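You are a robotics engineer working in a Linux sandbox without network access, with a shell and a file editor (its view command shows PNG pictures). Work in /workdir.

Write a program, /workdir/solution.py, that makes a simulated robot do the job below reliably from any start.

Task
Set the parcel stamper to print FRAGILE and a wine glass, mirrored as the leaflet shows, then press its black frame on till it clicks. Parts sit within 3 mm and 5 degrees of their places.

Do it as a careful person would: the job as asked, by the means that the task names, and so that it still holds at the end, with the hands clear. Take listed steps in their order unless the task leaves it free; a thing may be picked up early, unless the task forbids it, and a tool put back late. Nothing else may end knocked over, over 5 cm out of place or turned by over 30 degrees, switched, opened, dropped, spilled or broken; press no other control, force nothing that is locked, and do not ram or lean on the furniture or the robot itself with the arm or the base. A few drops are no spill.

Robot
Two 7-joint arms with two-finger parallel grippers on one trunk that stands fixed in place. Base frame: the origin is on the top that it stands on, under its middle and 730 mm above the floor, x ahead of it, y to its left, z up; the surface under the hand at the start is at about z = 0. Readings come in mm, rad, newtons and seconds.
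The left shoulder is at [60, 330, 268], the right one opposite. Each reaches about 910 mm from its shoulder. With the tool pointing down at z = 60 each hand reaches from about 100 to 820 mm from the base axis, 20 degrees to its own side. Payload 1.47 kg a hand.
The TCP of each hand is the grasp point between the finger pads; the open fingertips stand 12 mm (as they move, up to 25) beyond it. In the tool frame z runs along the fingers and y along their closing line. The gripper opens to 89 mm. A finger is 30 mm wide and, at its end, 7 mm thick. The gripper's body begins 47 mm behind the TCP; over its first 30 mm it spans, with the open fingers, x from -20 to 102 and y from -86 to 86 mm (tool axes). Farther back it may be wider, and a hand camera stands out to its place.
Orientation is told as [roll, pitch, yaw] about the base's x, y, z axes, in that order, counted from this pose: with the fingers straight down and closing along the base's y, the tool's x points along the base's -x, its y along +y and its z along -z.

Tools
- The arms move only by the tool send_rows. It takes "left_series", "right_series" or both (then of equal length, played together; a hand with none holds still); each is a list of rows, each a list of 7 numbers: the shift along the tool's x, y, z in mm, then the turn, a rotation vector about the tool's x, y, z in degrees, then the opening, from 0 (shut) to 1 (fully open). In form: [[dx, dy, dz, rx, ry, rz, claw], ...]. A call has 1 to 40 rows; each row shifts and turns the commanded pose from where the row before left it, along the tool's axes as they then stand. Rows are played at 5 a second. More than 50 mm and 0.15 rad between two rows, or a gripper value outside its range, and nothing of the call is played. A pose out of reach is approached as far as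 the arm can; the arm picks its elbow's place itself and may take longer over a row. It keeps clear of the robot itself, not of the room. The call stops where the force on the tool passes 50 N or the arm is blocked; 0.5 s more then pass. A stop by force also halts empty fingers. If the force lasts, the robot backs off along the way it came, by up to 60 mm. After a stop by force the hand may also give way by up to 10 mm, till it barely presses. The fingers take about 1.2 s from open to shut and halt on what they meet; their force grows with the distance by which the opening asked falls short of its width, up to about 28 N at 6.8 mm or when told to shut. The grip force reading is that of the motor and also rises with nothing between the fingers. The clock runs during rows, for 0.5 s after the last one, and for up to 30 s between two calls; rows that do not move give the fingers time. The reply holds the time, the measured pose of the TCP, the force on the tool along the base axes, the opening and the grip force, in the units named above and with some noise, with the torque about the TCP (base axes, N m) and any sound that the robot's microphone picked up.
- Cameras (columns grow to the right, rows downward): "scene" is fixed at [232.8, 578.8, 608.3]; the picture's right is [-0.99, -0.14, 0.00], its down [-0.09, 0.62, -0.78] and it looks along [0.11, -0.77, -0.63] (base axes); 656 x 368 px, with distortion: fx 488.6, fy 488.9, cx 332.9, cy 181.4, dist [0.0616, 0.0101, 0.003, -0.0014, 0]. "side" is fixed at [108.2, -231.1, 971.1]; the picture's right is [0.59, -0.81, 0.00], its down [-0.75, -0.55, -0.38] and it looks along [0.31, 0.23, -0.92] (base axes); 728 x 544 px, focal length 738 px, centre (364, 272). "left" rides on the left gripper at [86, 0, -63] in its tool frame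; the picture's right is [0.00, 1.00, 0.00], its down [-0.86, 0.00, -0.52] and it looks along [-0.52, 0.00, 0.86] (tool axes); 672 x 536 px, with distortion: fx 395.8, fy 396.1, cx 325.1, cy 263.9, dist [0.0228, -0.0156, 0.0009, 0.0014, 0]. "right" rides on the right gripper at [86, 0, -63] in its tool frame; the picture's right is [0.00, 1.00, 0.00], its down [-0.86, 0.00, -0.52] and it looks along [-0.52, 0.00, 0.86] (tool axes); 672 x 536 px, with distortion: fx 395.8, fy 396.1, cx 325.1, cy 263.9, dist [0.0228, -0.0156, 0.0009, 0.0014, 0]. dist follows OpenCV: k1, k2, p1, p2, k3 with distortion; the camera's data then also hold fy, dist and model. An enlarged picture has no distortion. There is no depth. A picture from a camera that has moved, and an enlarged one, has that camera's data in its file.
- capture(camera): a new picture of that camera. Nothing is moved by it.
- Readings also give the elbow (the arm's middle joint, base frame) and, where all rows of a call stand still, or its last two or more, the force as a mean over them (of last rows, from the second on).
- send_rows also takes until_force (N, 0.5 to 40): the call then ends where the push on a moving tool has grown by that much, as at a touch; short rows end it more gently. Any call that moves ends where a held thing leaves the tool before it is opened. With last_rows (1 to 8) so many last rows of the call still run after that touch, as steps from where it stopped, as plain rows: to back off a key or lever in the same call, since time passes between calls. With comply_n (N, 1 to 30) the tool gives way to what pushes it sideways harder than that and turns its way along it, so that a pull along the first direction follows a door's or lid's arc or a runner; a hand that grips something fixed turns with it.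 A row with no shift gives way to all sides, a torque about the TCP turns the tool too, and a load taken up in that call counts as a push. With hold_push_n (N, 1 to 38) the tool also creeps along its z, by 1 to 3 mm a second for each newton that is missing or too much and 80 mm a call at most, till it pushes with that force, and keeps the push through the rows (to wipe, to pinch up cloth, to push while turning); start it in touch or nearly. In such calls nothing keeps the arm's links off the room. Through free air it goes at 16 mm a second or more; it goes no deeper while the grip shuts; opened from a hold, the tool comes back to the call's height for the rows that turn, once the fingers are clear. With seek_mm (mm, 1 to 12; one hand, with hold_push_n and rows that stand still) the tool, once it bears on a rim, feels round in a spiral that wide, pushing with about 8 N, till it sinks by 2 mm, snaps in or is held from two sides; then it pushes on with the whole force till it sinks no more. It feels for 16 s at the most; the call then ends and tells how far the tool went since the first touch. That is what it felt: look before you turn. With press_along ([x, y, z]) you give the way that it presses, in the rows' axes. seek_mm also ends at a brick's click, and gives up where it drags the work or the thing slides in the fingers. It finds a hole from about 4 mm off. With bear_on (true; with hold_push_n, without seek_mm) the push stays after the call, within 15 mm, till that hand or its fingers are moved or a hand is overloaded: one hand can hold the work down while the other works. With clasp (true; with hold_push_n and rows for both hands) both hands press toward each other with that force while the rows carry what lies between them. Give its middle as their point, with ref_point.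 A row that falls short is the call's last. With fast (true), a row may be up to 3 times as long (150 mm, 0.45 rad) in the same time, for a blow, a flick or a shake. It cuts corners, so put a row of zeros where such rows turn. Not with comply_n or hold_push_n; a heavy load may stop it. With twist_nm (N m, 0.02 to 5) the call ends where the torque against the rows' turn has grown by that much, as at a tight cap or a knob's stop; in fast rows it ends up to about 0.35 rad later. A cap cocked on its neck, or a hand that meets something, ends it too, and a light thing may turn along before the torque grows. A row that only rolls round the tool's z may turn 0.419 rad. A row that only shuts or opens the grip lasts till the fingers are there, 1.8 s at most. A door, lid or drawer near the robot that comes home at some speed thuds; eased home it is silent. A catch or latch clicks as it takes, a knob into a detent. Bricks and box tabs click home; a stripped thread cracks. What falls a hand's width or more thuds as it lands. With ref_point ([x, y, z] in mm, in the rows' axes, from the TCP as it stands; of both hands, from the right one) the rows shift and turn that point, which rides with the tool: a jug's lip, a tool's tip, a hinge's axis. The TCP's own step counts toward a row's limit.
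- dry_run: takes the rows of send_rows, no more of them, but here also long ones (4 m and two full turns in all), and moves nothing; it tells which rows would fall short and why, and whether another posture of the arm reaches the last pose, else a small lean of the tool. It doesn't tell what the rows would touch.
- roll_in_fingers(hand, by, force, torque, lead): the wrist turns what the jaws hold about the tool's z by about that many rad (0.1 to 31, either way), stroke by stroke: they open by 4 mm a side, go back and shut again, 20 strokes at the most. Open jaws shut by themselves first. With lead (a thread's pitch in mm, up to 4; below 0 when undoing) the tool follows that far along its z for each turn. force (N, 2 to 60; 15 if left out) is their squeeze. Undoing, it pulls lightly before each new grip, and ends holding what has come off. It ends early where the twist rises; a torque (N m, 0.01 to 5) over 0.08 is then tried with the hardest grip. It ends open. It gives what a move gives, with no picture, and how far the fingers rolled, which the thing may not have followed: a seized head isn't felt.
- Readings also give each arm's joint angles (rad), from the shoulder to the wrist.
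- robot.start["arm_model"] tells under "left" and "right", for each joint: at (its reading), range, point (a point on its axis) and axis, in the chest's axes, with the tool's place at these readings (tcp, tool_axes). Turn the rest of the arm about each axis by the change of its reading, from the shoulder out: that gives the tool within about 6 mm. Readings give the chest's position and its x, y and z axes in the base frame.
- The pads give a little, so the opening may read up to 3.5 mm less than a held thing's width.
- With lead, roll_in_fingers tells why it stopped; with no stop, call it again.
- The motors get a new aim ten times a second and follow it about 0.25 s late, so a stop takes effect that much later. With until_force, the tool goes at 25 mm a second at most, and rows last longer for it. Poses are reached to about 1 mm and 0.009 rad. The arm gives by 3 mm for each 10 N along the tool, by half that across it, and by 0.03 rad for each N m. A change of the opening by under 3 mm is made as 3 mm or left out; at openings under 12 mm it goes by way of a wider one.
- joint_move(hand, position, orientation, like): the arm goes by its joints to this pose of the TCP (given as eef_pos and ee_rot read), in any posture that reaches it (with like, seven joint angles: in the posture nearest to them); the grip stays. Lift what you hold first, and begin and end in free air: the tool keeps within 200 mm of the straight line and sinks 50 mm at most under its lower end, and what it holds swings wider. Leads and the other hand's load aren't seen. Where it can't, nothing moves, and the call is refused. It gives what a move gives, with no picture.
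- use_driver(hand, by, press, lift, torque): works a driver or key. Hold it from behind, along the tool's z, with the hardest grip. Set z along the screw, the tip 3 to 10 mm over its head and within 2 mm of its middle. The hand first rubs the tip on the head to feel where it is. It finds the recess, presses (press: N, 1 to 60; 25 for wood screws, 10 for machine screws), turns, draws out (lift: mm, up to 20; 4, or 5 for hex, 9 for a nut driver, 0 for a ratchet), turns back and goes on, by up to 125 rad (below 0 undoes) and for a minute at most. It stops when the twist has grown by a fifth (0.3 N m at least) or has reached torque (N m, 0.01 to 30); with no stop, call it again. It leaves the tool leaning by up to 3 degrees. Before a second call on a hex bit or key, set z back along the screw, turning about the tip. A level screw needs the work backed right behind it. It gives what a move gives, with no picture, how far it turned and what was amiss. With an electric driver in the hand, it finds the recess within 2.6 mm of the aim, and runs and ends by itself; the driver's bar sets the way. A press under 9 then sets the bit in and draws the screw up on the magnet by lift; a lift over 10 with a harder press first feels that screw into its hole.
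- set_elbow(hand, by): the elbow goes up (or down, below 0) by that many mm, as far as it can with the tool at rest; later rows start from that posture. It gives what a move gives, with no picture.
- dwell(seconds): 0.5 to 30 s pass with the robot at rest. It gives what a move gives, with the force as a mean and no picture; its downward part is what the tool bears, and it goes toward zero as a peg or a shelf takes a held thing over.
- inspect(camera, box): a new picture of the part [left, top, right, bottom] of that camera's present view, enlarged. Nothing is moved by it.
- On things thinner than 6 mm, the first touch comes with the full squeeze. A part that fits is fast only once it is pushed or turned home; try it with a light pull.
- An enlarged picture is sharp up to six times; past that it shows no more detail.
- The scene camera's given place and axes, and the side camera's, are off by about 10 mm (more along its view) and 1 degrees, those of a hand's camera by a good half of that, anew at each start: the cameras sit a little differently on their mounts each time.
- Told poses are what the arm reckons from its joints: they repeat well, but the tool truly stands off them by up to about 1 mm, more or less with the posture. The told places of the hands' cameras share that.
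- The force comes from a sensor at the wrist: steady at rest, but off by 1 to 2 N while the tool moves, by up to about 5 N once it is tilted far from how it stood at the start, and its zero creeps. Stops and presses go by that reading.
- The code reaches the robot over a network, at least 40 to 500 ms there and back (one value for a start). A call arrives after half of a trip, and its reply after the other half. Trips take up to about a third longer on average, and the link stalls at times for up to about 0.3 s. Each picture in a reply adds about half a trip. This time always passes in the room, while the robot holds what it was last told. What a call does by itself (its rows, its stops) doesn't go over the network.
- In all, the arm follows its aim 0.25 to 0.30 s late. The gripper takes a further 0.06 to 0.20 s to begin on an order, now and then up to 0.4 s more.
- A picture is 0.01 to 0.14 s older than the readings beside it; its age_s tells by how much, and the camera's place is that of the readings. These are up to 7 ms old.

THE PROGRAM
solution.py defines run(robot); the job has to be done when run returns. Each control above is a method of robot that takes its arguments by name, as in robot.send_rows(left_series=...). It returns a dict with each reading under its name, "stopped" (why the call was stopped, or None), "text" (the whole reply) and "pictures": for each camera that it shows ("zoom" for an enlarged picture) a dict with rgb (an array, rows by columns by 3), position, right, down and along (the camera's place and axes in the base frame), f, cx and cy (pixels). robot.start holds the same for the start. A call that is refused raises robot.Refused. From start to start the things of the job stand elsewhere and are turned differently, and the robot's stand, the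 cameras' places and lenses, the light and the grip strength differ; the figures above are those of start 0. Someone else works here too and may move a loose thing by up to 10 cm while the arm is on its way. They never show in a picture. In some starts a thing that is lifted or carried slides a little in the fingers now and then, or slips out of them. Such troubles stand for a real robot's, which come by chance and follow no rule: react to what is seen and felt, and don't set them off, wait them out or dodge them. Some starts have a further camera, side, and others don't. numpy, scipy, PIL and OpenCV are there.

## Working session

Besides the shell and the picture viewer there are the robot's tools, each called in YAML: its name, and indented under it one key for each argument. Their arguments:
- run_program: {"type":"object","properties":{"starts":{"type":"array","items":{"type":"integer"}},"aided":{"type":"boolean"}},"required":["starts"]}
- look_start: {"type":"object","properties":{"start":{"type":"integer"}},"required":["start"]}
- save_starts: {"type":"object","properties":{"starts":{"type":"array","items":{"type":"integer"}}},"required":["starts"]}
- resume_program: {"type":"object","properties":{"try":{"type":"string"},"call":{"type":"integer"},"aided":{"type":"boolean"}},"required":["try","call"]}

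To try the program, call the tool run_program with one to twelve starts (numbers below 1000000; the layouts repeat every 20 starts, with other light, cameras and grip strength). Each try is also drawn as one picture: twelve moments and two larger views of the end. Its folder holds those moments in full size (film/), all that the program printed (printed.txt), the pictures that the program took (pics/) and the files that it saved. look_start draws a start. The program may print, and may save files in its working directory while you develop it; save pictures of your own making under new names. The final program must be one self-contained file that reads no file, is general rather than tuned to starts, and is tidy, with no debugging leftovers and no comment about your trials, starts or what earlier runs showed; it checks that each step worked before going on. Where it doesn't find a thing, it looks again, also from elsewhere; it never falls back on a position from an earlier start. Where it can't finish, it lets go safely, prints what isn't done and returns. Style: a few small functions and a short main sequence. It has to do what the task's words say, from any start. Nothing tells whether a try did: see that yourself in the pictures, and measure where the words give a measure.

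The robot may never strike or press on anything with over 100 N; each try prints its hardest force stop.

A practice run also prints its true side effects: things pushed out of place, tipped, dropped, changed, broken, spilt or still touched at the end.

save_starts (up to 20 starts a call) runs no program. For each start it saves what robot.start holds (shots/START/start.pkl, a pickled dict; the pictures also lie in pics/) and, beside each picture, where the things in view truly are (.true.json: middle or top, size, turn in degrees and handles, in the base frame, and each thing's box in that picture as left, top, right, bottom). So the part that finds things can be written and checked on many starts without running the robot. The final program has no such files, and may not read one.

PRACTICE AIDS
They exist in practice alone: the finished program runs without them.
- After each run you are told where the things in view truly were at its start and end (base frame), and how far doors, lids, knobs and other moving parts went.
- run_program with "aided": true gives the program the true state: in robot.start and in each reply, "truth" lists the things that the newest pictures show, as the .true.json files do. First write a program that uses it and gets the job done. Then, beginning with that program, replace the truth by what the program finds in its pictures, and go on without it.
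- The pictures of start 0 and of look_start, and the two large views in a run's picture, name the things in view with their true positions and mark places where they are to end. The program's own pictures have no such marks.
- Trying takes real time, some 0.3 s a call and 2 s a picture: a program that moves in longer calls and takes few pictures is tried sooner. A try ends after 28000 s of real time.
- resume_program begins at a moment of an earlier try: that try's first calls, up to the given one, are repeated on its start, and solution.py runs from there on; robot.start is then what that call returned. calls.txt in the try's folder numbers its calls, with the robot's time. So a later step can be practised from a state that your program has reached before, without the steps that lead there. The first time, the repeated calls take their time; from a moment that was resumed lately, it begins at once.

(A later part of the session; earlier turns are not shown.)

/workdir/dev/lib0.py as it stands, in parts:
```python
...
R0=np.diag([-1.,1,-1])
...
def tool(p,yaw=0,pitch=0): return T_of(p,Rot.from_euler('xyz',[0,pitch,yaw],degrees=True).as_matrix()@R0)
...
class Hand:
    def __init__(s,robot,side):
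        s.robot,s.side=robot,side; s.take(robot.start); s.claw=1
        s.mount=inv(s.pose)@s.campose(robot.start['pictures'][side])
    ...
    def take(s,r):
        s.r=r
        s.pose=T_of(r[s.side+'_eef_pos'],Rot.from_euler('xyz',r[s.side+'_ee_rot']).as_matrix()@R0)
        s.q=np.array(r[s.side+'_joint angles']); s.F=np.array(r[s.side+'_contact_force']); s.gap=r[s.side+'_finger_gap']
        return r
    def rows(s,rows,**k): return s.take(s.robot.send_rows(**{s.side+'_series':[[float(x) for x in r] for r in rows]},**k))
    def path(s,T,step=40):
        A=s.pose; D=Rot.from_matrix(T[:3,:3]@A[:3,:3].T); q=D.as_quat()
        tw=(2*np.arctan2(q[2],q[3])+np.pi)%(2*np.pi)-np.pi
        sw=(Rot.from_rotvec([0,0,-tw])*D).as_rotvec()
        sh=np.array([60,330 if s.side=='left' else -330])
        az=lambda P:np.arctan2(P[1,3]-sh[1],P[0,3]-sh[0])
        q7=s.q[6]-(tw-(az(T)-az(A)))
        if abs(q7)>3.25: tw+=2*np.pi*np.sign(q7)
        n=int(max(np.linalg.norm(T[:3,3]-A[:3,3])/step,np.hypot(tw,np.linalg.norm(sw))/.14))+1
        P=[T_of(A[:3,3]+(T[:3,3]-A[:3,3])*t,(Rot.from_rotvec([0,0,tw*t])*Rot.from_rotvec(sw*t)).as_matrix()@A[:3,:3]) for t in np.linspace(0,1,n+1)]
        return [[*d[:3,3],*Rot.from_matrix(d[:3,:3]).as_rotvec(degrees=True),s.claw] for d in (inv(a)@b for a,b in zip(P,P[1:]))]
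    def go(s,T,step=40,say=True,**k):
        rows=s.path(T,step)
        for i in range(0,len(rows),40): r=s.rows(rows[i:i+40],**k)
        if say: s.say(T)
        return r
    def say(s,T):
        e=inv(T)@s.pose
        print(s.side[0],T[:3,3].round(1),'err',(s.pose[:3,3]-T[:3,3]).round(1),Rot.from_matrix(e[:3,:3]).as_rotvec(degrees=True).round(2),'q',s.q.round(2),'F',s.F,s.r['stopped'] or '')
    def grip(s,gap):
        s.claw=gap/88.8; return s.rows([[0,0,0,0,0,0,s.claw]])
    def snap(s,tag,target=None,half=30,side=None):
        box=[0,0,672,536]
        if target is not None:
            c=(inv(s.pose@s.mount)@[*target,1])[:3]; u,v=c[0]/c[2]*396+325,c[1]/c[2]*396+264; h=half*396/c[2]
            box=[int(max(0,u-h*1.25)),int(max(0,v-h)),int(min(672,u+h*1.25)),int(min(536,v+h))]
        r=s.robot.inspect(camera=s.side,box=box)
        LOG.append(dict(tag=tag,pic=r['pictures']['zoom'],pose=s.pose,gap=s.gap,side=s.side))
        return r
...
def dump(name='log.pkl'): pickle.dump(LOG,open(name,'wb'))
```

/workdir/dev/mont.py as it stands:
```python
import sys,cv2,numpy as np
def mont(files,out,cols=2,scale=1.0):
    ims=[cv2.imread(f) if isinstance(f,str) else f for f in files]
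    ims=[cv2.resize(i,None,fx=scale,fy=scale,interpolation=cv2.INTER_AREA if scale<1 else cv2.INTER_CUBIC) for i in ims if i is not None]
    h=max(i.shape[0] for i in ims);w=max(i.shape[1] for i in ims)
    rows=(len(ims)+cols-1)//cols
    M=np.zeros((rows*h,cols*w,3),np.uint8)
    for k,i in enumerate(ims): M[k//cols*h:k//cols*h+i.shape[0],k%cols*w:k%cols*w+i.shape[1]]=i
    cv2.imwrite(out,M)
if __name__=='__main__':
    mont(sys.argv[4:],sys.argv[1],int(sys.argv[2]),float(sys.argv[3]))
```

```bash
cd /workdir; ls runs/004_start0; head -62 runs/004_start0/printed.txt | cut -c1-170; python3 - <<'E'
import pickle,sys,cv2
sys.path.insert(0,'dev')
from mont import mont
L=pickle.load(open('runs/004_start0/log.pkl','rb'))
print([(l['tag'],l['pic']['rgb'].shape,round(l['pic']['f'])) for l in L])
mont([l['pic']['rgb'][...,::-1].copy() for l in L],'dev/m1.png',6,0.48)
E
```

```text
calls.txt
film
film.png
log.pkl
pics
printed.txt
solution.py
[[-1.0000e-03 -8.5700e-01 -5.1600e-01  8.6374e+01]
 [ 1.0000e+00 -1.0000e-03  0.0000e+00  5.7300e-01]
 [-1.0000e-03 -5.1600e-01  8.5700e-01 -6.2473e+01]
 [ 0.0000e+00  0.0000e+00  0.0000e+00  1.0000e+00]]
l [300. 480. 300.] err [ 0.2 -0.4 -1. ] [ 0.29 -0.11  0.08] q [ 1.23 -1.57 -0.7   2.29 -0.9   2.18 -3.06] F [ 0.1 -0.1 -0.1] 
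r [ 376.6 -130.7  156.2] err [-0.3 -0.6  0.5] [ 0.11 -0.11 -0.11] q [ 1.41 -0.33 -0.83  2.49 -0.31  0.91 -2.34] F [0.  0.1 0. ] 
r [ 436.7 -130.7  132.3] err [ 0.   1.1 -0.8] [-0.29  0.19  0.  ] q [ 1.06  0.48 -0.79  1.84  0.46  1.52 -3.06] F [-0.2 -0.3  0.1] 
r [ 361.3 -137.4  174.8] err [ 0.3 -1.2  0.3] [-0.17 -0.11 -0.1 ] q [ 1.07 -0.36 -0.49  2.52 -0.21  0.95 -0.84] F [-0.1  0.1  0. ] 
r [ 347.4 -129.3  156.2] err [-0.2  0.1 -0.5] [-0.11 -0.23  0.21] q [ 0.85 -0.31 -0.24  2.57 -0.09  0.88  0.69] F [-0.1  0.   0.2] 
r [ 287.3 -129.3  132.3] err [-0.   0.   0.2] [ 0.02  0.42 -0.23] q [ 0.7  -0.68  0.24  3.04 -0.57  0.5   1.37] F [0.2 0.4 0. ] 
r [ 362.7 -122.6  174.8] err [ 0.6 -0.1 -0.6] [-0.57 -0.11  0.05] q [ 0.44 -0.27  0.16  2.48  0.06  0.94  2.12] F [-0.2  0.   0. ] 
r [414.9  25.7 141.7] err [-0.9  0.4 -0. ] [-0.04  0.09 -0.19] q [ 0.56  0.1   0.31  2.27 -0.56  0.6   1.29] F [0.1 0.2 0.2] 
r [ 315.9 -378.3  141.7] err [-1.5  1.  -1.8] [0.31 0.43 0.24] q [ 0.08 -1.15 -0.55  3.16 -0.59  0.76  0.11] F [0.  0.4 0.1] 
r [417.9 189.7 141.7] err [ 1.2 -1.1 -2.2] [-0.43 -0.09  0.08] q [ 0.82  0.53  0.29  1.66 -0.62  0.89  1.44] F [ 0.2  0.4 -0.2] 
r [ 433.9 -313.3  141.7] err [ 1.2 -0.7 -0.3] [ 0.26 -0.2  -0.08] q [ 0.31 -0.4  -0.32  2.82 -0.35  0.35  0.29] F [0.2 0.6 0.1] 
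r [339.9 127.7 141.7] err [ 0.6  1.2 -1.1] [-0.11 -0.09 -0.02] q [ 0.65  0.27  0.5   2.05 -0.66  0.8   1.58] F [0.2 0.1 0.1] 
r [ 241.3 -494.1  141.7] err [-0.7  0.4 -1.1] [-0.33  0.6  -0.47] q [ 0.46 -1.42 -1.23  2.62 -0.82  1.61 -1.59] F [-0.2  0.1  0.4] 
r [272.9  42.7 141.7] err [ 2.5 -1.4 -4.7] [-0.99 -0.2   0.19] q [ 2.73 -0.67 -1.42  2.37 -1.16  1.18  1.99] F [0.1 0.2 0. ] 
r [ 328.3 -315.1  141.7] err [ 1.2 -0.  -1.8] [ 0.15  0.6  -0.1 ] q [ 1.14 -1.72 -1.24  2.72 -1.05  1.58 -0.8 ] F [-0.1  0.2  0.4] 
r [301.3  41.9 141.7] err [ 0.5 -0.1 -2.1] [ 0.05 -0.43  0.01] q [ 2.45 -1.26 -1.41  2.44 -1.32  1.08  0.2 ] F [-0.3  0.1  0.4] 
r [ 276.3 -338.1  141.7] err [ 0.3 -0.2 -0.3] [0.05 0.09 0.17] q [ 0.82 -1.67 -1.17  2.86 -0.9   1.58 -0.98] F [-0.2  0.2  0.5] 
r [ 373.9 -359.3  141.7] err [0.2 1.5 0.8] [-0.03  0.2   0.09] q [ 0.83 -1.2  -1.07  2.91 -1.25  1.02  0.73] F [0.  0.5 0.1] 
r [ 461.3 -160.2  166.2] err [-1.7 -1.2 -0.2] [ 0.1   0.2  -0.21] q [ 1.96 -1.09 -1.36  2.26 -0.98  1.26 -0.5 ] F [-0.2  0.2  0.2] 
r [ 497.9 -130.7  136.8] err [ 0.4  0.1 -0.3] [0.38 0.08 0.11] q [ 2.4  -1.24 -1.49  1.86 -1.08  1.63 -2.  ] F [-0.2  0.1  0.1] 
r [ 362. -130.   90.] err [ 0.  -0.7  0. ] [-0.4   0.23 -0.04] q [ 2.06 -1.02 -1.43  2.52 -1.13  1.2  -0.17] F [-0.1  0.2  0.2] 
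r [ 362. -130.   90.] err [-0.4  0.5 -0.1] [ 0.23  0.11 -0.1 ] q [ 2.08 -1.02 -1.44  2.51 -1.13  1.21 -0.17] F [0.  0.2 0.2] 
r [ 362. -130.   90.] err [ 0.6  0.5 -0.1] [ 0.23  0.11 -0.1 ] q [ 2.08 -1.02 -1.44  2.51 -1.13  1.21 -0.18] F [-0.3  0.4  0.1] 
r [ 362. -130.   90.] err [-0.1 -0.8 -0.3] [-0.4  -0.29  0.41] q [ 2.07 -1.01 -1.43  2.52 -1.13  1.2  -0.16] F [-0.1  0.4  0.1] 
0.2 [-0.2  0.1  0. ]
0.2 [-0.1  1.1  0.2]
0.2 [ 0.  -0.1  0. ]
-0.2 [0. 0. 0.]
-0.2 [0. 0. 0.]
-0.2 [ 0.2 -1.1  0. ]
0.5 [-0.3  1.2 -0.2]
-0.5 [ 0.3 -1.2  0.2]
1 [-0.3  1.4  0.7]
-1 [ 0.4 -1.3 -0.2]
0.2 [-0.1  0.   0. ]
0.2 [0. 0. 0.]
-0.2 [0. 0. 0.]
-0.2 [0. 0. 0.]
0.5 [0. 0. 0.]
-0.5 [0. 0. 0.]
60 59.9 0.1
40 40.0 0.0
30 30.0 0.1
23 22.9 0.0
10 10.0 0.0
0 0.0 22.7
r [330.   0. 200.] err [-0.4  0.   0.1] [0.17 0.11 0.01] q [ 2.48 -0.86 -1.31  2.18 -0.84  1.36 -0.03] F [-0.2  0.6  0.1] 
l [330.4 168.4 356.9] err [ -6.2  56.1 -10.2] [-7.13  8.57 -8.57] q [ 2.1  -2.02 -0.46  2.44 -0.96  1.96 -3.06] F [-0.1  0.2  0.5] 
r [330.   0. 200.] err [-0.3 -0.1  0.5] [ 0.    0.   -0.17] q [ 2.6  -1.16 -1.25  2.15 -1.05  1.6  -1.46] F [-0.2  0.5  0.1] 
l [330.4 168.4 356.9] err [-5.6 51.8 -8.4] [-6.51  8.06 -7.85] q [ 2.11 -2.02 -0.47  2.44 -0.97  1.95 -3.06] F [-0.1  0.1  0.5] 
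l [300. 480. 300.] err [-1.7  0.4  0.4] [-0.11  0.11 -0.09] q [ 1.6  -1.8  -0.52  2.23 -0.96  2.52 -2.79] F [ 0.4 -0.1  0.1] 
r [ 280. -130.    5.] err [ 0.3  0.  25.3] [ 0.11 -0.23 -0.22] q [ 2.09 -1.07 -1.55  2.74 -1.34  1.13  0.07] F [-0.5  0.4  0.3] stopped in row 10 (right hand): the force 
gap 0.0 z 30.3
r [ 280. -130.    5.] err [ 0.   0.7 26.3] [-0.   -0.23 -0.27] q [ 2.09 -1.06 -1.54  2.74 -1.33  1.12  0.07] F [-0.5  0.5  0.5] stopped in row 9 (right hand): the force o
gap 22.9 z 31.3
r [ 280. -130.    5.] err [ 0.1 -0.3 25.9] [ 0.   -0.17  0.18] q [ 2.09 -1.05 -1.54  2.74 -1.32  1.11  0.07] F [-0.2  0.5  0.6] stopped in row 9 (right hand): the force o
gap 31.8 z 30.9
r [ 280. -130.    5.] err [ 0.3 -0.5 23.8] [0.  0.  0.3] q [ 2.09 -1.03 -1.55  2.74 -1.33  1.09  0.07] F [-0.8  0.1  1.4] stopped in row 11 (right hand): the force on the
[('holder', (538, 672, 3), 592), ('holder', (538, 672, 3), 589), ('holder', (538, 672, 3), 648), ('holder', (538, 672, 3), 589), ('holder', (538, 672, 3), 592), ('holder', (538, 672, 3), 648), ('letter f block', (538, 672, 3), 2032), ('letter r block', (538, 672, 3), 2015), ('letter a block', (538, 672, 3), 2011), ('letter g block', (538, 672, 3), 2030), ('letter i block', (538, 672, 3), 2030), ('letter l block', (538, 672, 3), 2032), ('letter e block', (538, 672, 3), 1985), ('wine glass block', (538, 672, 3), 2011), ('letter o block', (538, 672, 3), 2001), ('letter t block', (538, 672, 3), 2031), ('letter p block', (538, 672, 3), 2047), ('frame', (538, 672, 3), 678), ('frame', (538, 672, 3), 589), ('finger', (538, 672, 3), 1041), ('finger', (538, 672, 3), 1041), ('finger', (538, 672, 3), 1033), ('finger', (538, 672, 3), 1033)]
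```

View /workdir/dev/m1.png

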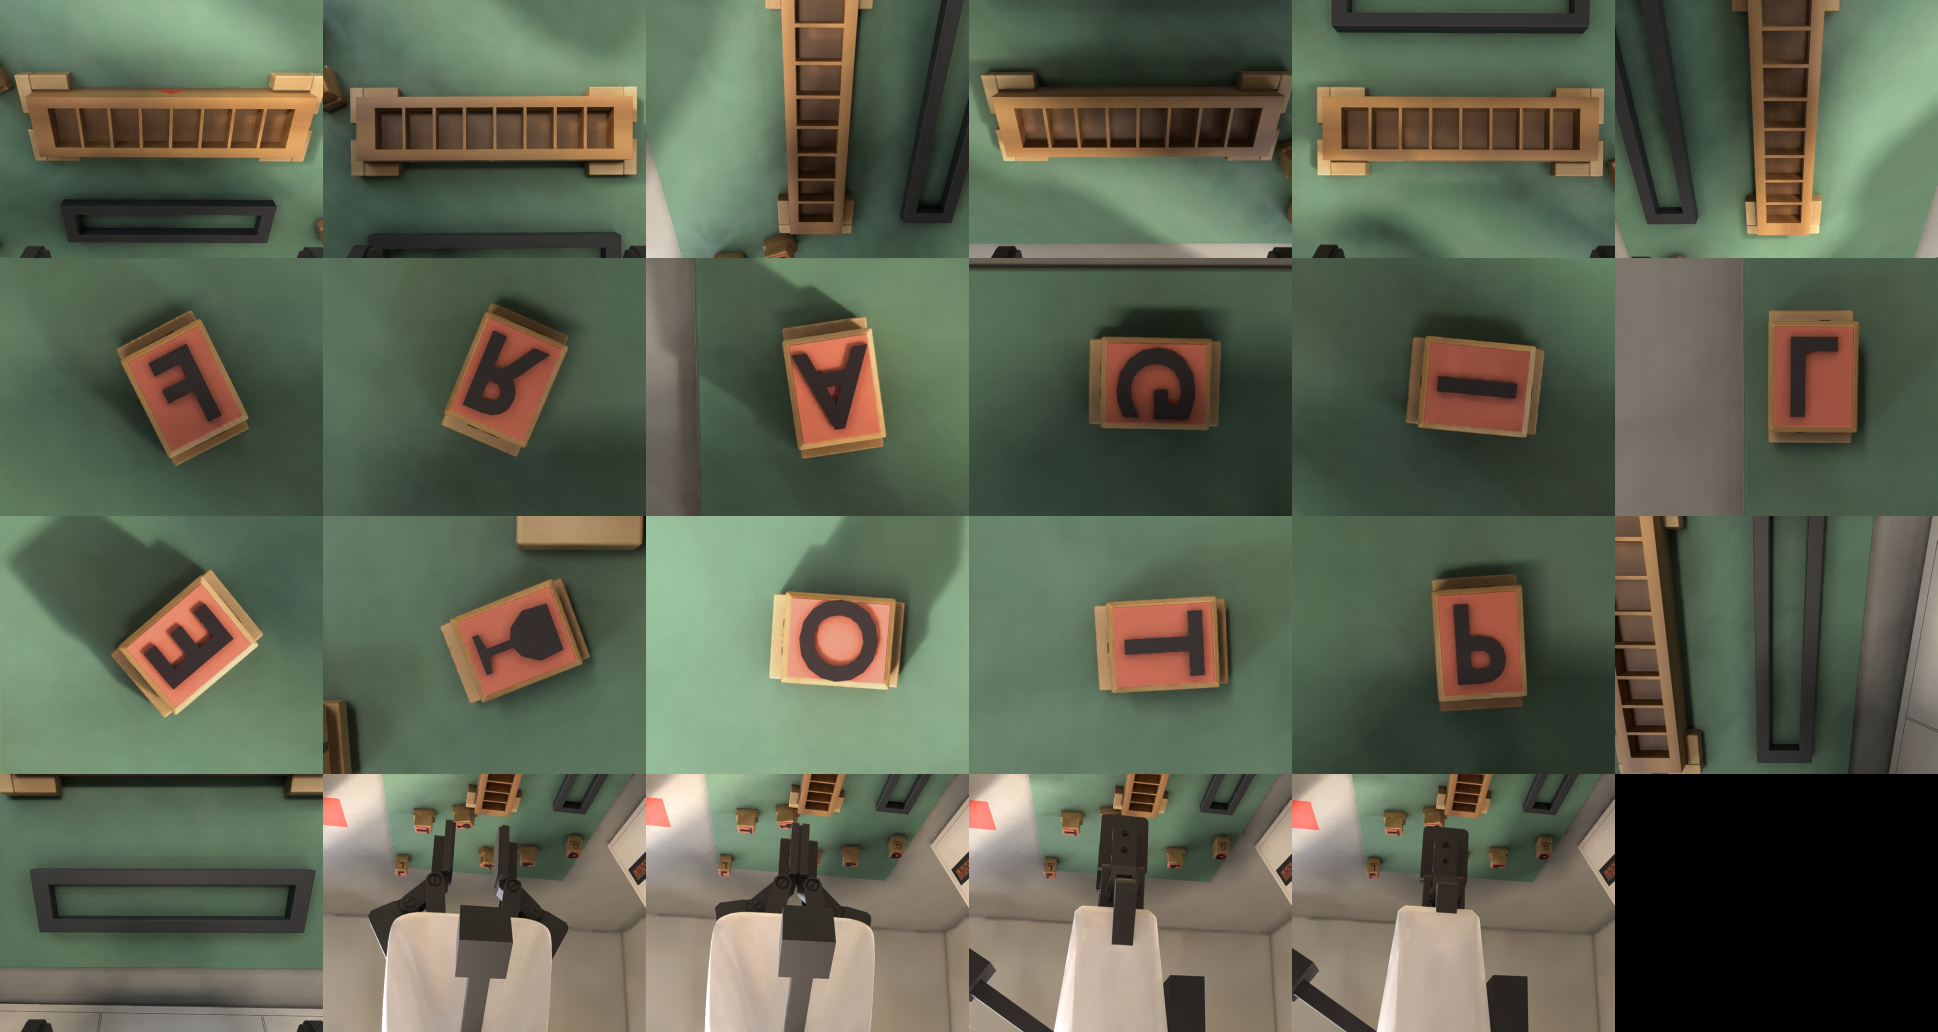

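```bash
cd /workdir
cat > dev/meas.py <<'E'
import pickle,cv2,numpy as np
from scipy.spatial.transform import Rotation as Rot
from scipy.optimize import least_squares
from scipy.ndimage import map_coordinates
inv=np.linalg.inv
def T_of(p,R=np.eye(3)):
    T=np.eye(4);T[:3,:3]=R;T[:3,3]=p;return T
def ex(v): return T_of(v[:3],Rot.from_rotvec(np.radians(v[3:6])).as_matrix())
def campose(p): return T_of(p['position'],np.stack([p['right'],p['down'],p['along']],1))
def proj(p,C,P):
    c=(P-C[:3,3])@C[:3,:3]
    return c[...,:2]/c[...,2:]*p['f']+[p['cx'],p['cy']]
def seg(a,b,step=1.5,m=1.5):
    a,b=np.array(a,float),np.array(b,float);L=np.linalg.norm(b-a);return a,b
def match(p,C,P,Tn,reach):
    uv=proj(p,C,P);t=proj(p,C,P+Tn*.1)-uv;t/=np.linalg.norm(t,axis=1)[:,None];n=t[:,::-1]*[1,-1]
    if 'g' not in p: p['g']=cv2.GaussianBlur(p['rgb'].astype(np.float32),(0,0),0.8)
    s=np.arange(-reach-1,reach+1.01,.25)
    X=uv[:,None]+s[None,:,None]*n[:,None]
    pr=np.stack([map_coordinates(p['g'][...,k],[X[...,1],X[...,0]],order=3 if reach<3 else 1,mode='nearest') for k in range(3)],-1)
    g=np.linalg.norm(pr[:,4:]-pr[:,:-4],axis=-1);s=s[2:-2]
    k=g.argmax(1);ok=(k>0)&(k<len(s)-1)&(g.max(1)>3)&(uv>3).all(1)&(uv<[668,533]).all(1)
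    k=np.clip(k,1,len(s)-2);i=np.arange(len(k));a,b,c=g[i,k-1],g[i,k],g[i,k+1]
    d=s[k]+.25*.5*(a-c)/np.minimum(a-2*b+c,-1e-6)*ok
    return uv+d[:,None]*n,n,ok
def rect(cx,cy,z,w,h,n=8):
    t=np.linspace(-.42,.42,n)[:,None];P=[];T=[]
    for s in(-1,1):
        P+= [np.array([cx,cy+s*h/2,z])+t*[w,0,0],np.array([cx+s*w/2,cy,z])+t*[0,h,0]]
        T+= [np.tile([1.,0,0],(n,1)),np.tile([0,1.,0],(n,1))]
    return np.vstack(P),np.vstack(T)
def cat(l): return np.vstack([a for a,b in l]),np.vstack([b for a,b in l])
def fit(views,model,x,reaches,prior=None):
    # model(x,i)->(C,P,T)
    for r in reaches:
        M=[match(v['pic'],*model(x,i),r) for i,v in enumerate(views)]
        def res(x):
            o=[]
            for i,v in enumerate(views):
                C,P,_=model(x,i);m,n,ok=M[i];o.append((((proj(v['pic'],C,P)-m)*n).sum(1))[ok])
            if prior: o.append(prior(x))
            return np.concatenate(o)
        s=least_squares(res,x,loss='cauchy',f_scale=max(.3,r/5));x=s.x
    print('med res',np.median(abs(s.fun)).round(3),len(s.fun))
    return x
def ortho(p,C,T,w,h,k):
    X,Y=np.meshgrid((np.arange(int(w*k))+.5)/k-w/2,h/2-(np.arange(int(h*k))+.5)/k)
    P=np.stack([X,Y,0*X],-1)@T[:3,:3].T+T[:3,3]
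    uv=proj(p,C,P).astype(np.float32)
    return cv2.remap(p['rgb'],uv[...,0],uv[...,1],cv2.INTER_CUBIC)
if __name__=='__main__':
    L=pickle.load(open('runs/004_start0/log.pkl','rb'))
    V=[l for l in L if l['tag']=='holder']
    H=ex([362,-130,32,0,0,-90])
    im=np.vstack([ortho(v['pic'],campose(v['pic']),H,220,60,4) for v in V])
    for x in range(-100,101,10): cv2.line(im,(440+x*4,0),(440+x*4,len(im)),(0,0,255) if x else (255,255,255),1) if x%50==0 else None
    cv2.imwrite('dev/m1.png',im[...,::-1])
E
python3 dev/meas.py
```

```text
(no output)
```

View /workdir/dev/m1.png

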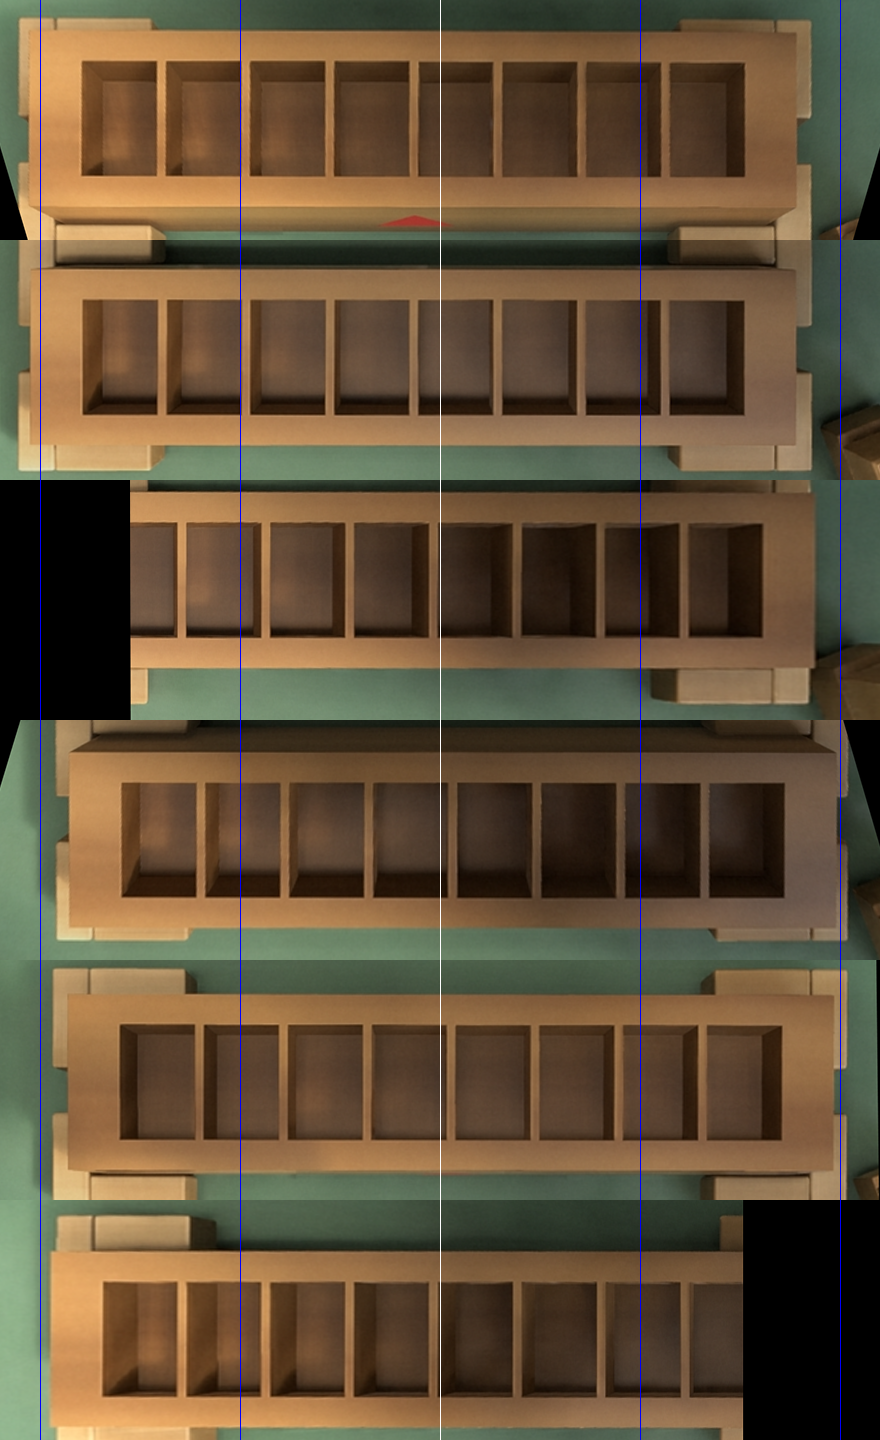

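```bash
cd /workdir; cat > dev/meas2.py <<'E'
from meas import *
L=pickle.load(open('runs/004_start0/log.pkl','rb'))
V=[l for l in L if l['tag']=='holder']
H=ex([362,-130,32,0,0,-90])
off=[(-6.7,.3),(-6.5,.8),(-2.3,5),(3.2,0),(2.8,-.5),(-1.5,-4.8)]
def hm(pitch,w,h): return cat([rect((i-3.5)*pitch,0,0,w,h) for i in range(8)]+[rect(0,0,0,192,44,30)])
def model(x,i):
    return inv(H@ex(x[3+6*i:9+6*i]))@campose(V[i]['pic']),*hm(*x[:3])
x=np.concatenate([[21,18.8,28.8]]+[[*o,0,0,0,0] for o in off])
x=fit(V,model,x,[3,2,1.5,1.5]);print(x[:3]);print(x[3:].reshape(-1,6).round(2))
Cs=[model(x,i)[0] for i in range(6)]
def res(y):
    o=[]
    P=rect(0,0,0,192,44,3)[0]
    for v,C in zip(V,Cs):
        C2=inv(H@ex([y[6],y[7],0,0,0,y[8]]))@campose(v['pic'])@ex(y[:6])
        o.append((proj(v['pic'],C2,P)-proj(v['pic'],C,P)).ravel())
    return np.concatenate(o)
s=least_squares(res,np.zeros(9));print(s.x.round(2),s.fun.std())
for v,C in zip(V,Cs):
    D=inv(H)@campose(v['pic'])@ex(s.x[:6])@inv(C);print(D[:3,3].round(2),Rot.from_matrix(D[:3,:3]).as_rotvec(degrees=True).round(2))
pickle.dump(ex(s.x[:6]),open('dev/fix0.pkl','wb'))
fix=ex(s.x[:6])
import json,glob
tr={t['name']:t for t in json.load(open('shots/0/pics/000_side.true.json'))['things']}
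ims=[]
for l in L:
    if 'block' in l['tag']:
        t=tr[l['tag']];T=ex([*t['centre'][:2],34,0,0,t['yaw']])
        ims.append(ortho(l['pic'],campose(l['pic'])@fix,T,26,34,10)[...,::-1].copy())
from mont import mont
mont(ims,'dev/m1.png',6)
E
PYTHONPATH=dev python3 dev/meas2.py
```

```text
Traceback (most recent call last):
  File "/workdir/dev/meas2.py", line 1, in <module>
    from meas import *
  File "/workdir/dev/meas.py", line 1, in <module>
    import pickle,cv2,numpy as np
ModuleNotFoundError: No module named 'cv2'
```

View /workdir/dev/m1.png

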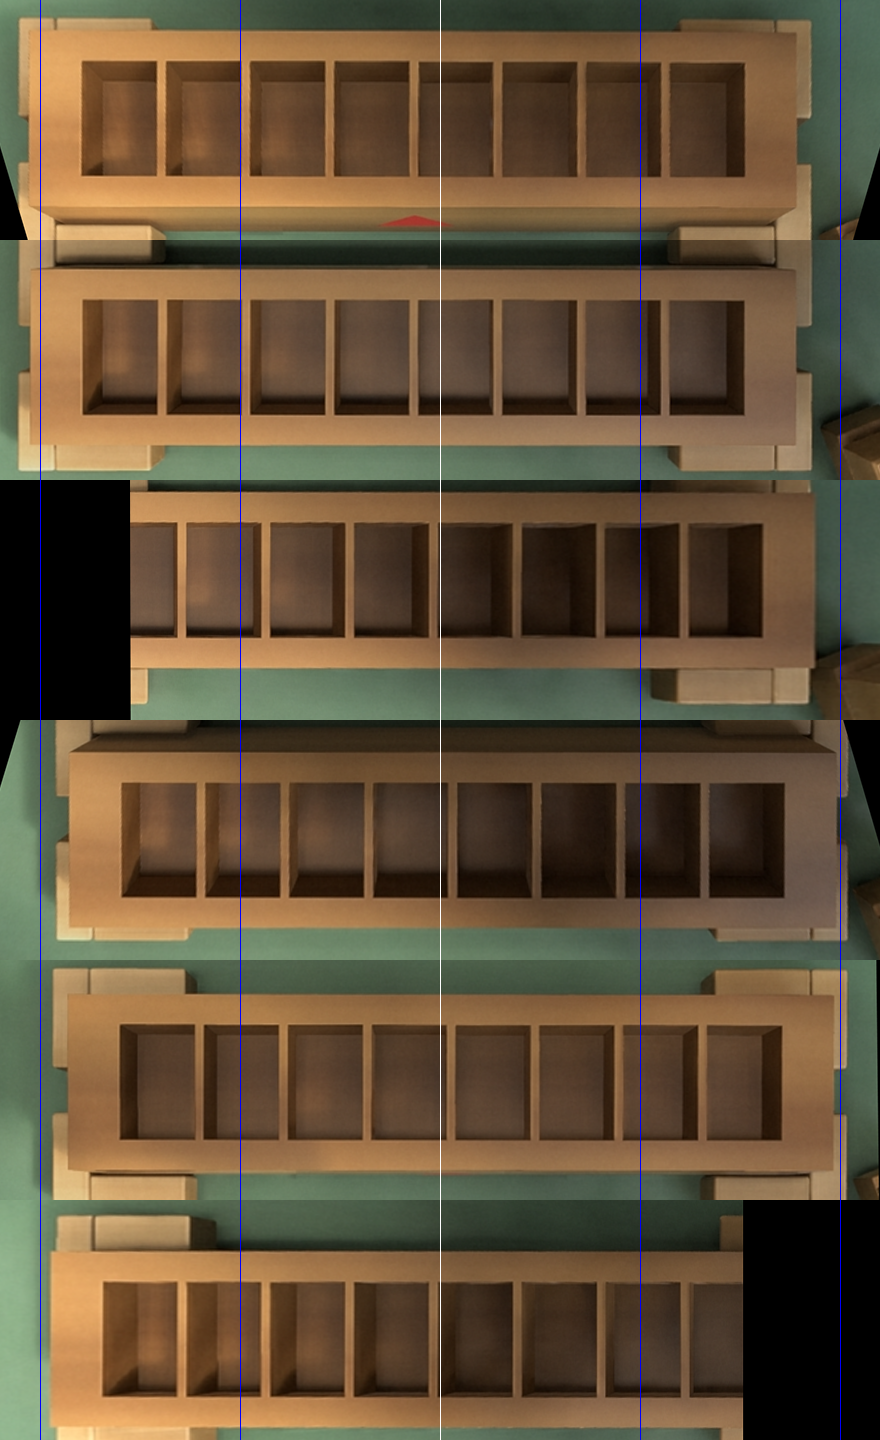

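```bash
cd /workdir; python3 dev/meas2.py
```

```text
med res 0.093 2150
[21.00442598 18.81629122 28.81385677]
[[-6.55  0.25 -0.1  -0.12  0.24 -0.04]
 [-6.56  0.53 -0.56 -0.47  0.14 -0.08]
 [-1.54  4.95 -0.33  0.15  0.33 -0.02]
 [ 3.19 -0.14 -0.14  0.25 -0.08 -0.03]
 [ 2.79 -0.6  -0.43  0.52  0.14 -0.05]
 [-1.72 -4.93 -0.15 -0.17 -0.15 -0.06]]
[-5.4  -1.92 -0.5  -0.49  0.27 -0.73 -1.77 -0.01  0.71] 0.6225249949432436
[-1.66 -0.14 -0.07] [0.37 0.1  0.73]
[-1.67  0.2  -0.37] [0.03 0.4  0.65]
[-1.75  0.07 -0.25] [ 0.01 -0.16  0.75]
[-1.72  0.24 -0.11] [-0.24  0.07  0.74]
[-2.09 -0.32 -0.2 ] [ 0.03 -0.12  0.68]
[-1.5  -0.09 -0.09] [-0.02  0.35  0.7 ]
```

```bash
cd /workdir; cat > dev/meas3.py <<'E'
from meas import *
import json,glob
from mont import mont
fix=pickle.load(open('dev/fix0.pkl','rb'))
def load(f):
    p=json.load(open(f[:-3]+'json'));p['rgb']=cv2.imread(f)[...,::-1].copy();return p
f=sorted(glob.glob('runs/003_start0/pics/*zoom.png'))
def boxe(w,h,z0,z1):
    c=np.array([[-w/2,-h/2],[w/2,-h/2],[w/2,h/2],[-w/2,h/2]]);E=[]
    for i in range(4):
        a,b=c[i],c[(i+1)%4];E+=[([*a,z0],[*b,z0]),([*a,z1],[*b,z1]),([*a,z0],[*a,z1])]
    return E
ims=[]
# side faces rectified: R block
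for k,(face,w) in zip((8,9,10),(([0,11.5,15,90,0,0],24),([-9,0,15,0,0,0],34),([9,0,15,0,0,0],34))):
    p=load(f[k]);B=ex([374,-379,6,0,0,67])
    n={8:[0,1,0],9:[-1,0,0],10:[1,0,0]}[k];n=np.array(n,float);z=np.array([0,0,1.])
    T=B@T_of(face[:3],np.stack([np.cross(z,n),z,n],1))
    im=ortho(p,campose(p)@fix,T,36,40,16)[...,::-1].copy()
    im=cv2.convertScaleAbs(im,alpha=1.8)
    for t in range(0,41,5): cv2.line(im,(0,t*16),(12,t*16),(255,255,255),1)
    ims.append(im)
mont(ims,'dev/m2.png',3)
E
python3 dev/meas3.py
```

```text
(no output)
```

View /workdir/dev/m1.png

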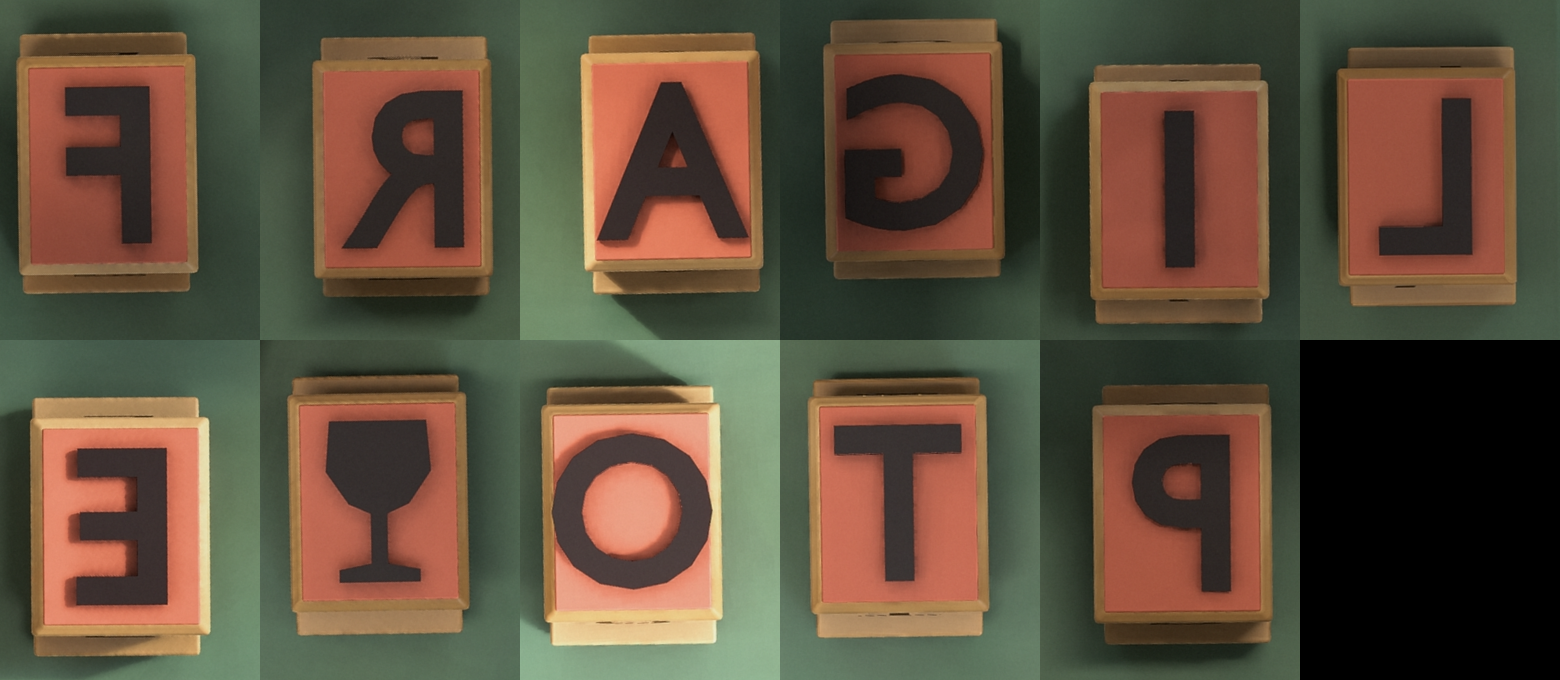

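View /workdir/dev/m2.png

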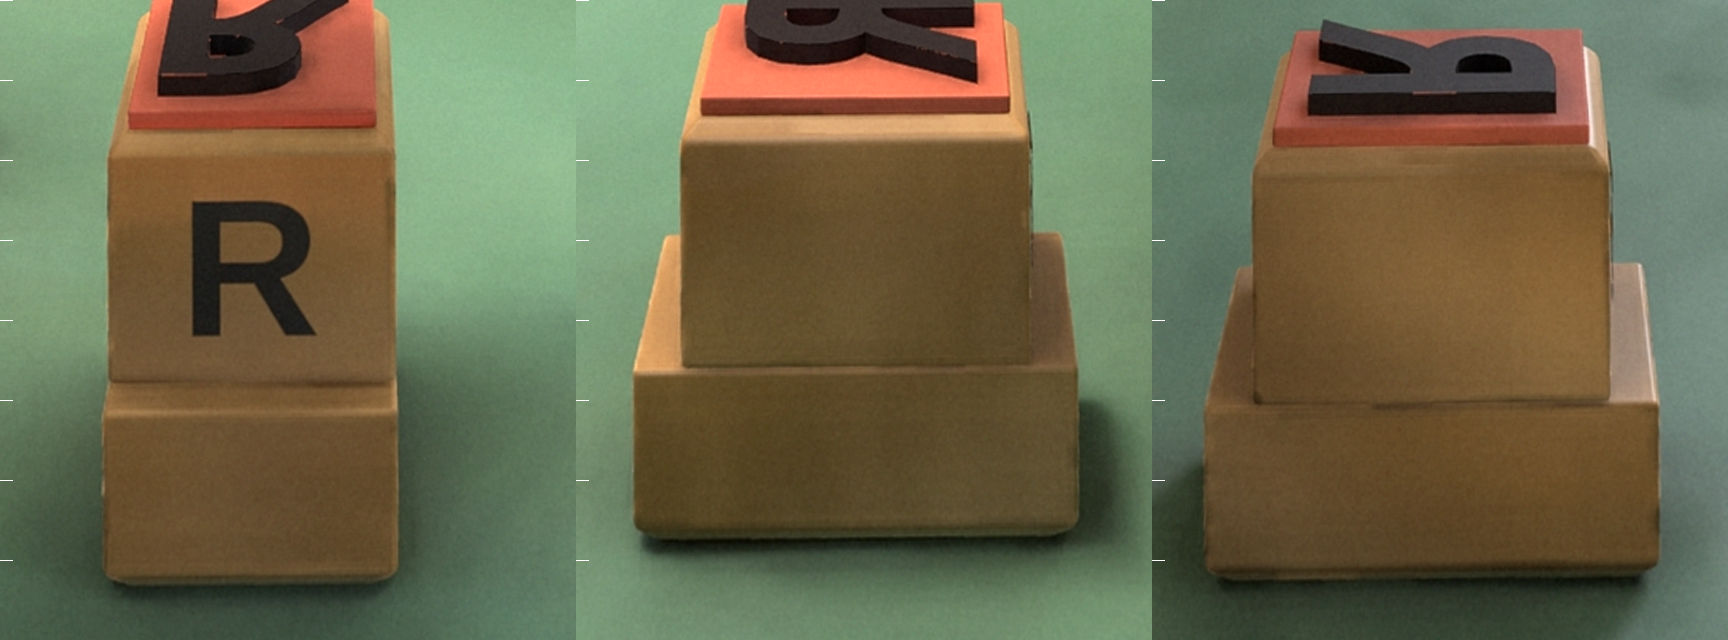

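```bash
cd /workdir
python3 - <<'E'
s=open('dev/lib0.py').read()
s=s.replace("s.take(robot.start); s.claw=1","s.take(robot.start); s.claw=1; s.aim=s.pose.copy()")
s=s.replace("""    def rows(s,rows,**k): return s.take(s.robot.send_rows(**{s.side+'_series':[[float(x) for x in r] for r in rows]},**k))""",
"""    def rows(s,rows,**k):
        A=s.aim.copy()
        r=s.take(s.robot.send_rows(**{s.side+'_series':[[float(x) for x in r] for r in rows]},**k))
        for w in rows: s.aim=s.aim@T_of(w[:3],Rot.from_rotvec(w[3:6],degrees=True).as_matrix())
        if r['stopped']:
            d=s.aim[:3,3]-A[:3,3]
            if d@d>1e-6: s.aim[:3,3]=A[:3,3]+d*((s.pose[:3,3]-A[:3,3])@d)/(d@d)
        return r
    def reset(s):
        s.take(s.robot.joint_move(hand=s.side,position=s.aim[:3,3].tolist(),orientation=Rot.from_matrix(s.aim[:3,:3]@R0.T).as_euler('xyz').tolist(),like=s.q.tolist()))""")
s=s.replace("A=s.pose; D=","A=s.aim; D=").replace("s.r['stopped'] or '')","(s.r['stopped'] or '')[:60],s.r.get('sound',''))")
open('dev/lib0.py','w').write(s)
E
cat dev/lib0.py > solution.py; cat >> solution.py <<'E'
def extra(r): return [l for l in r['text'].split('\n') if not l.startswith(('left','right_','chest','t:','right joints'))]
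def run(robot):
    L,R=Hand(robot,'left'),Hand(robot,'right')
    L.go(tool([300,480,300],-30))
    R.go(tool([362,-130,90],-90))
    for i in range(14):
        R.rows([[.25,0,0,0,0,0,1]]); print((R.pose[:3,3]-R.aim[:3,3]).round(1),R.q)
    for i in range(8):
        R.rows([[0,0,.5,0,0,0,1]]); print((R.pose[:3,3]-R.aim[:3,3]).round(1),R.q)
    # T block, yaw -87
    R.grip(34)
    G=tool([277,-280+1+5,6+16+25],-87)
    up=lambda T,d:T_of([0,0,d])@T
    R.go(up(G,40)); R.snap('pre',[277,-280,25],30); R.go(G,step=15); r=R.grip(0); print(R.gap,r['right_grip_force'],R.F,extra(r))
    R.go(up(G,60)); R.snap('held',(R.pose@[-5,0,28,1])[:3],28); R.snap('heldfull')
    P=tool([362,-130-73.5+1.7+5,32+41+4],-90)
    R.go(up(P,25));R.go(P); R.snap('over',(R.pose@[-5,0,35,1])[:3],45)
    for ax in (0,1):
      for d in np.arange(-2.5,2.6,.5):
        Q=P.copy();Q[ax,3]+=d
        R.go(Q,say=False);R.reset(); p0=R.pose[:3,3]-P[:3,3]
        r=R.go(up(Q,-11),step=1.5,until_force=8,say=False)
        print(ax,d,p0.round(1),(R.pose[:3,3]-P[:3,3]).round(1),R.F,r['right_moment'],bool(r['stopped']),[e for e in extra(r) if 'stopped in' not in e])
        R.go(up(Q,1),say=False)
    R.snap('held',(R.pose@[-5,0,35,1])[:3],45)
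    R.go(P);R.reset()
    r=R.go(up(P,-20),step=1.5,until_force=15);print(extra(r))
    R.snap('in',(R.pose@[-5,0,35,1])[:3],45)
    r=R.grip(34);print(extra(r));R.go(up(P,20));R.snap('left',[362,-203.5,35],45)
    dump()
E
```

```text
(no output)
```

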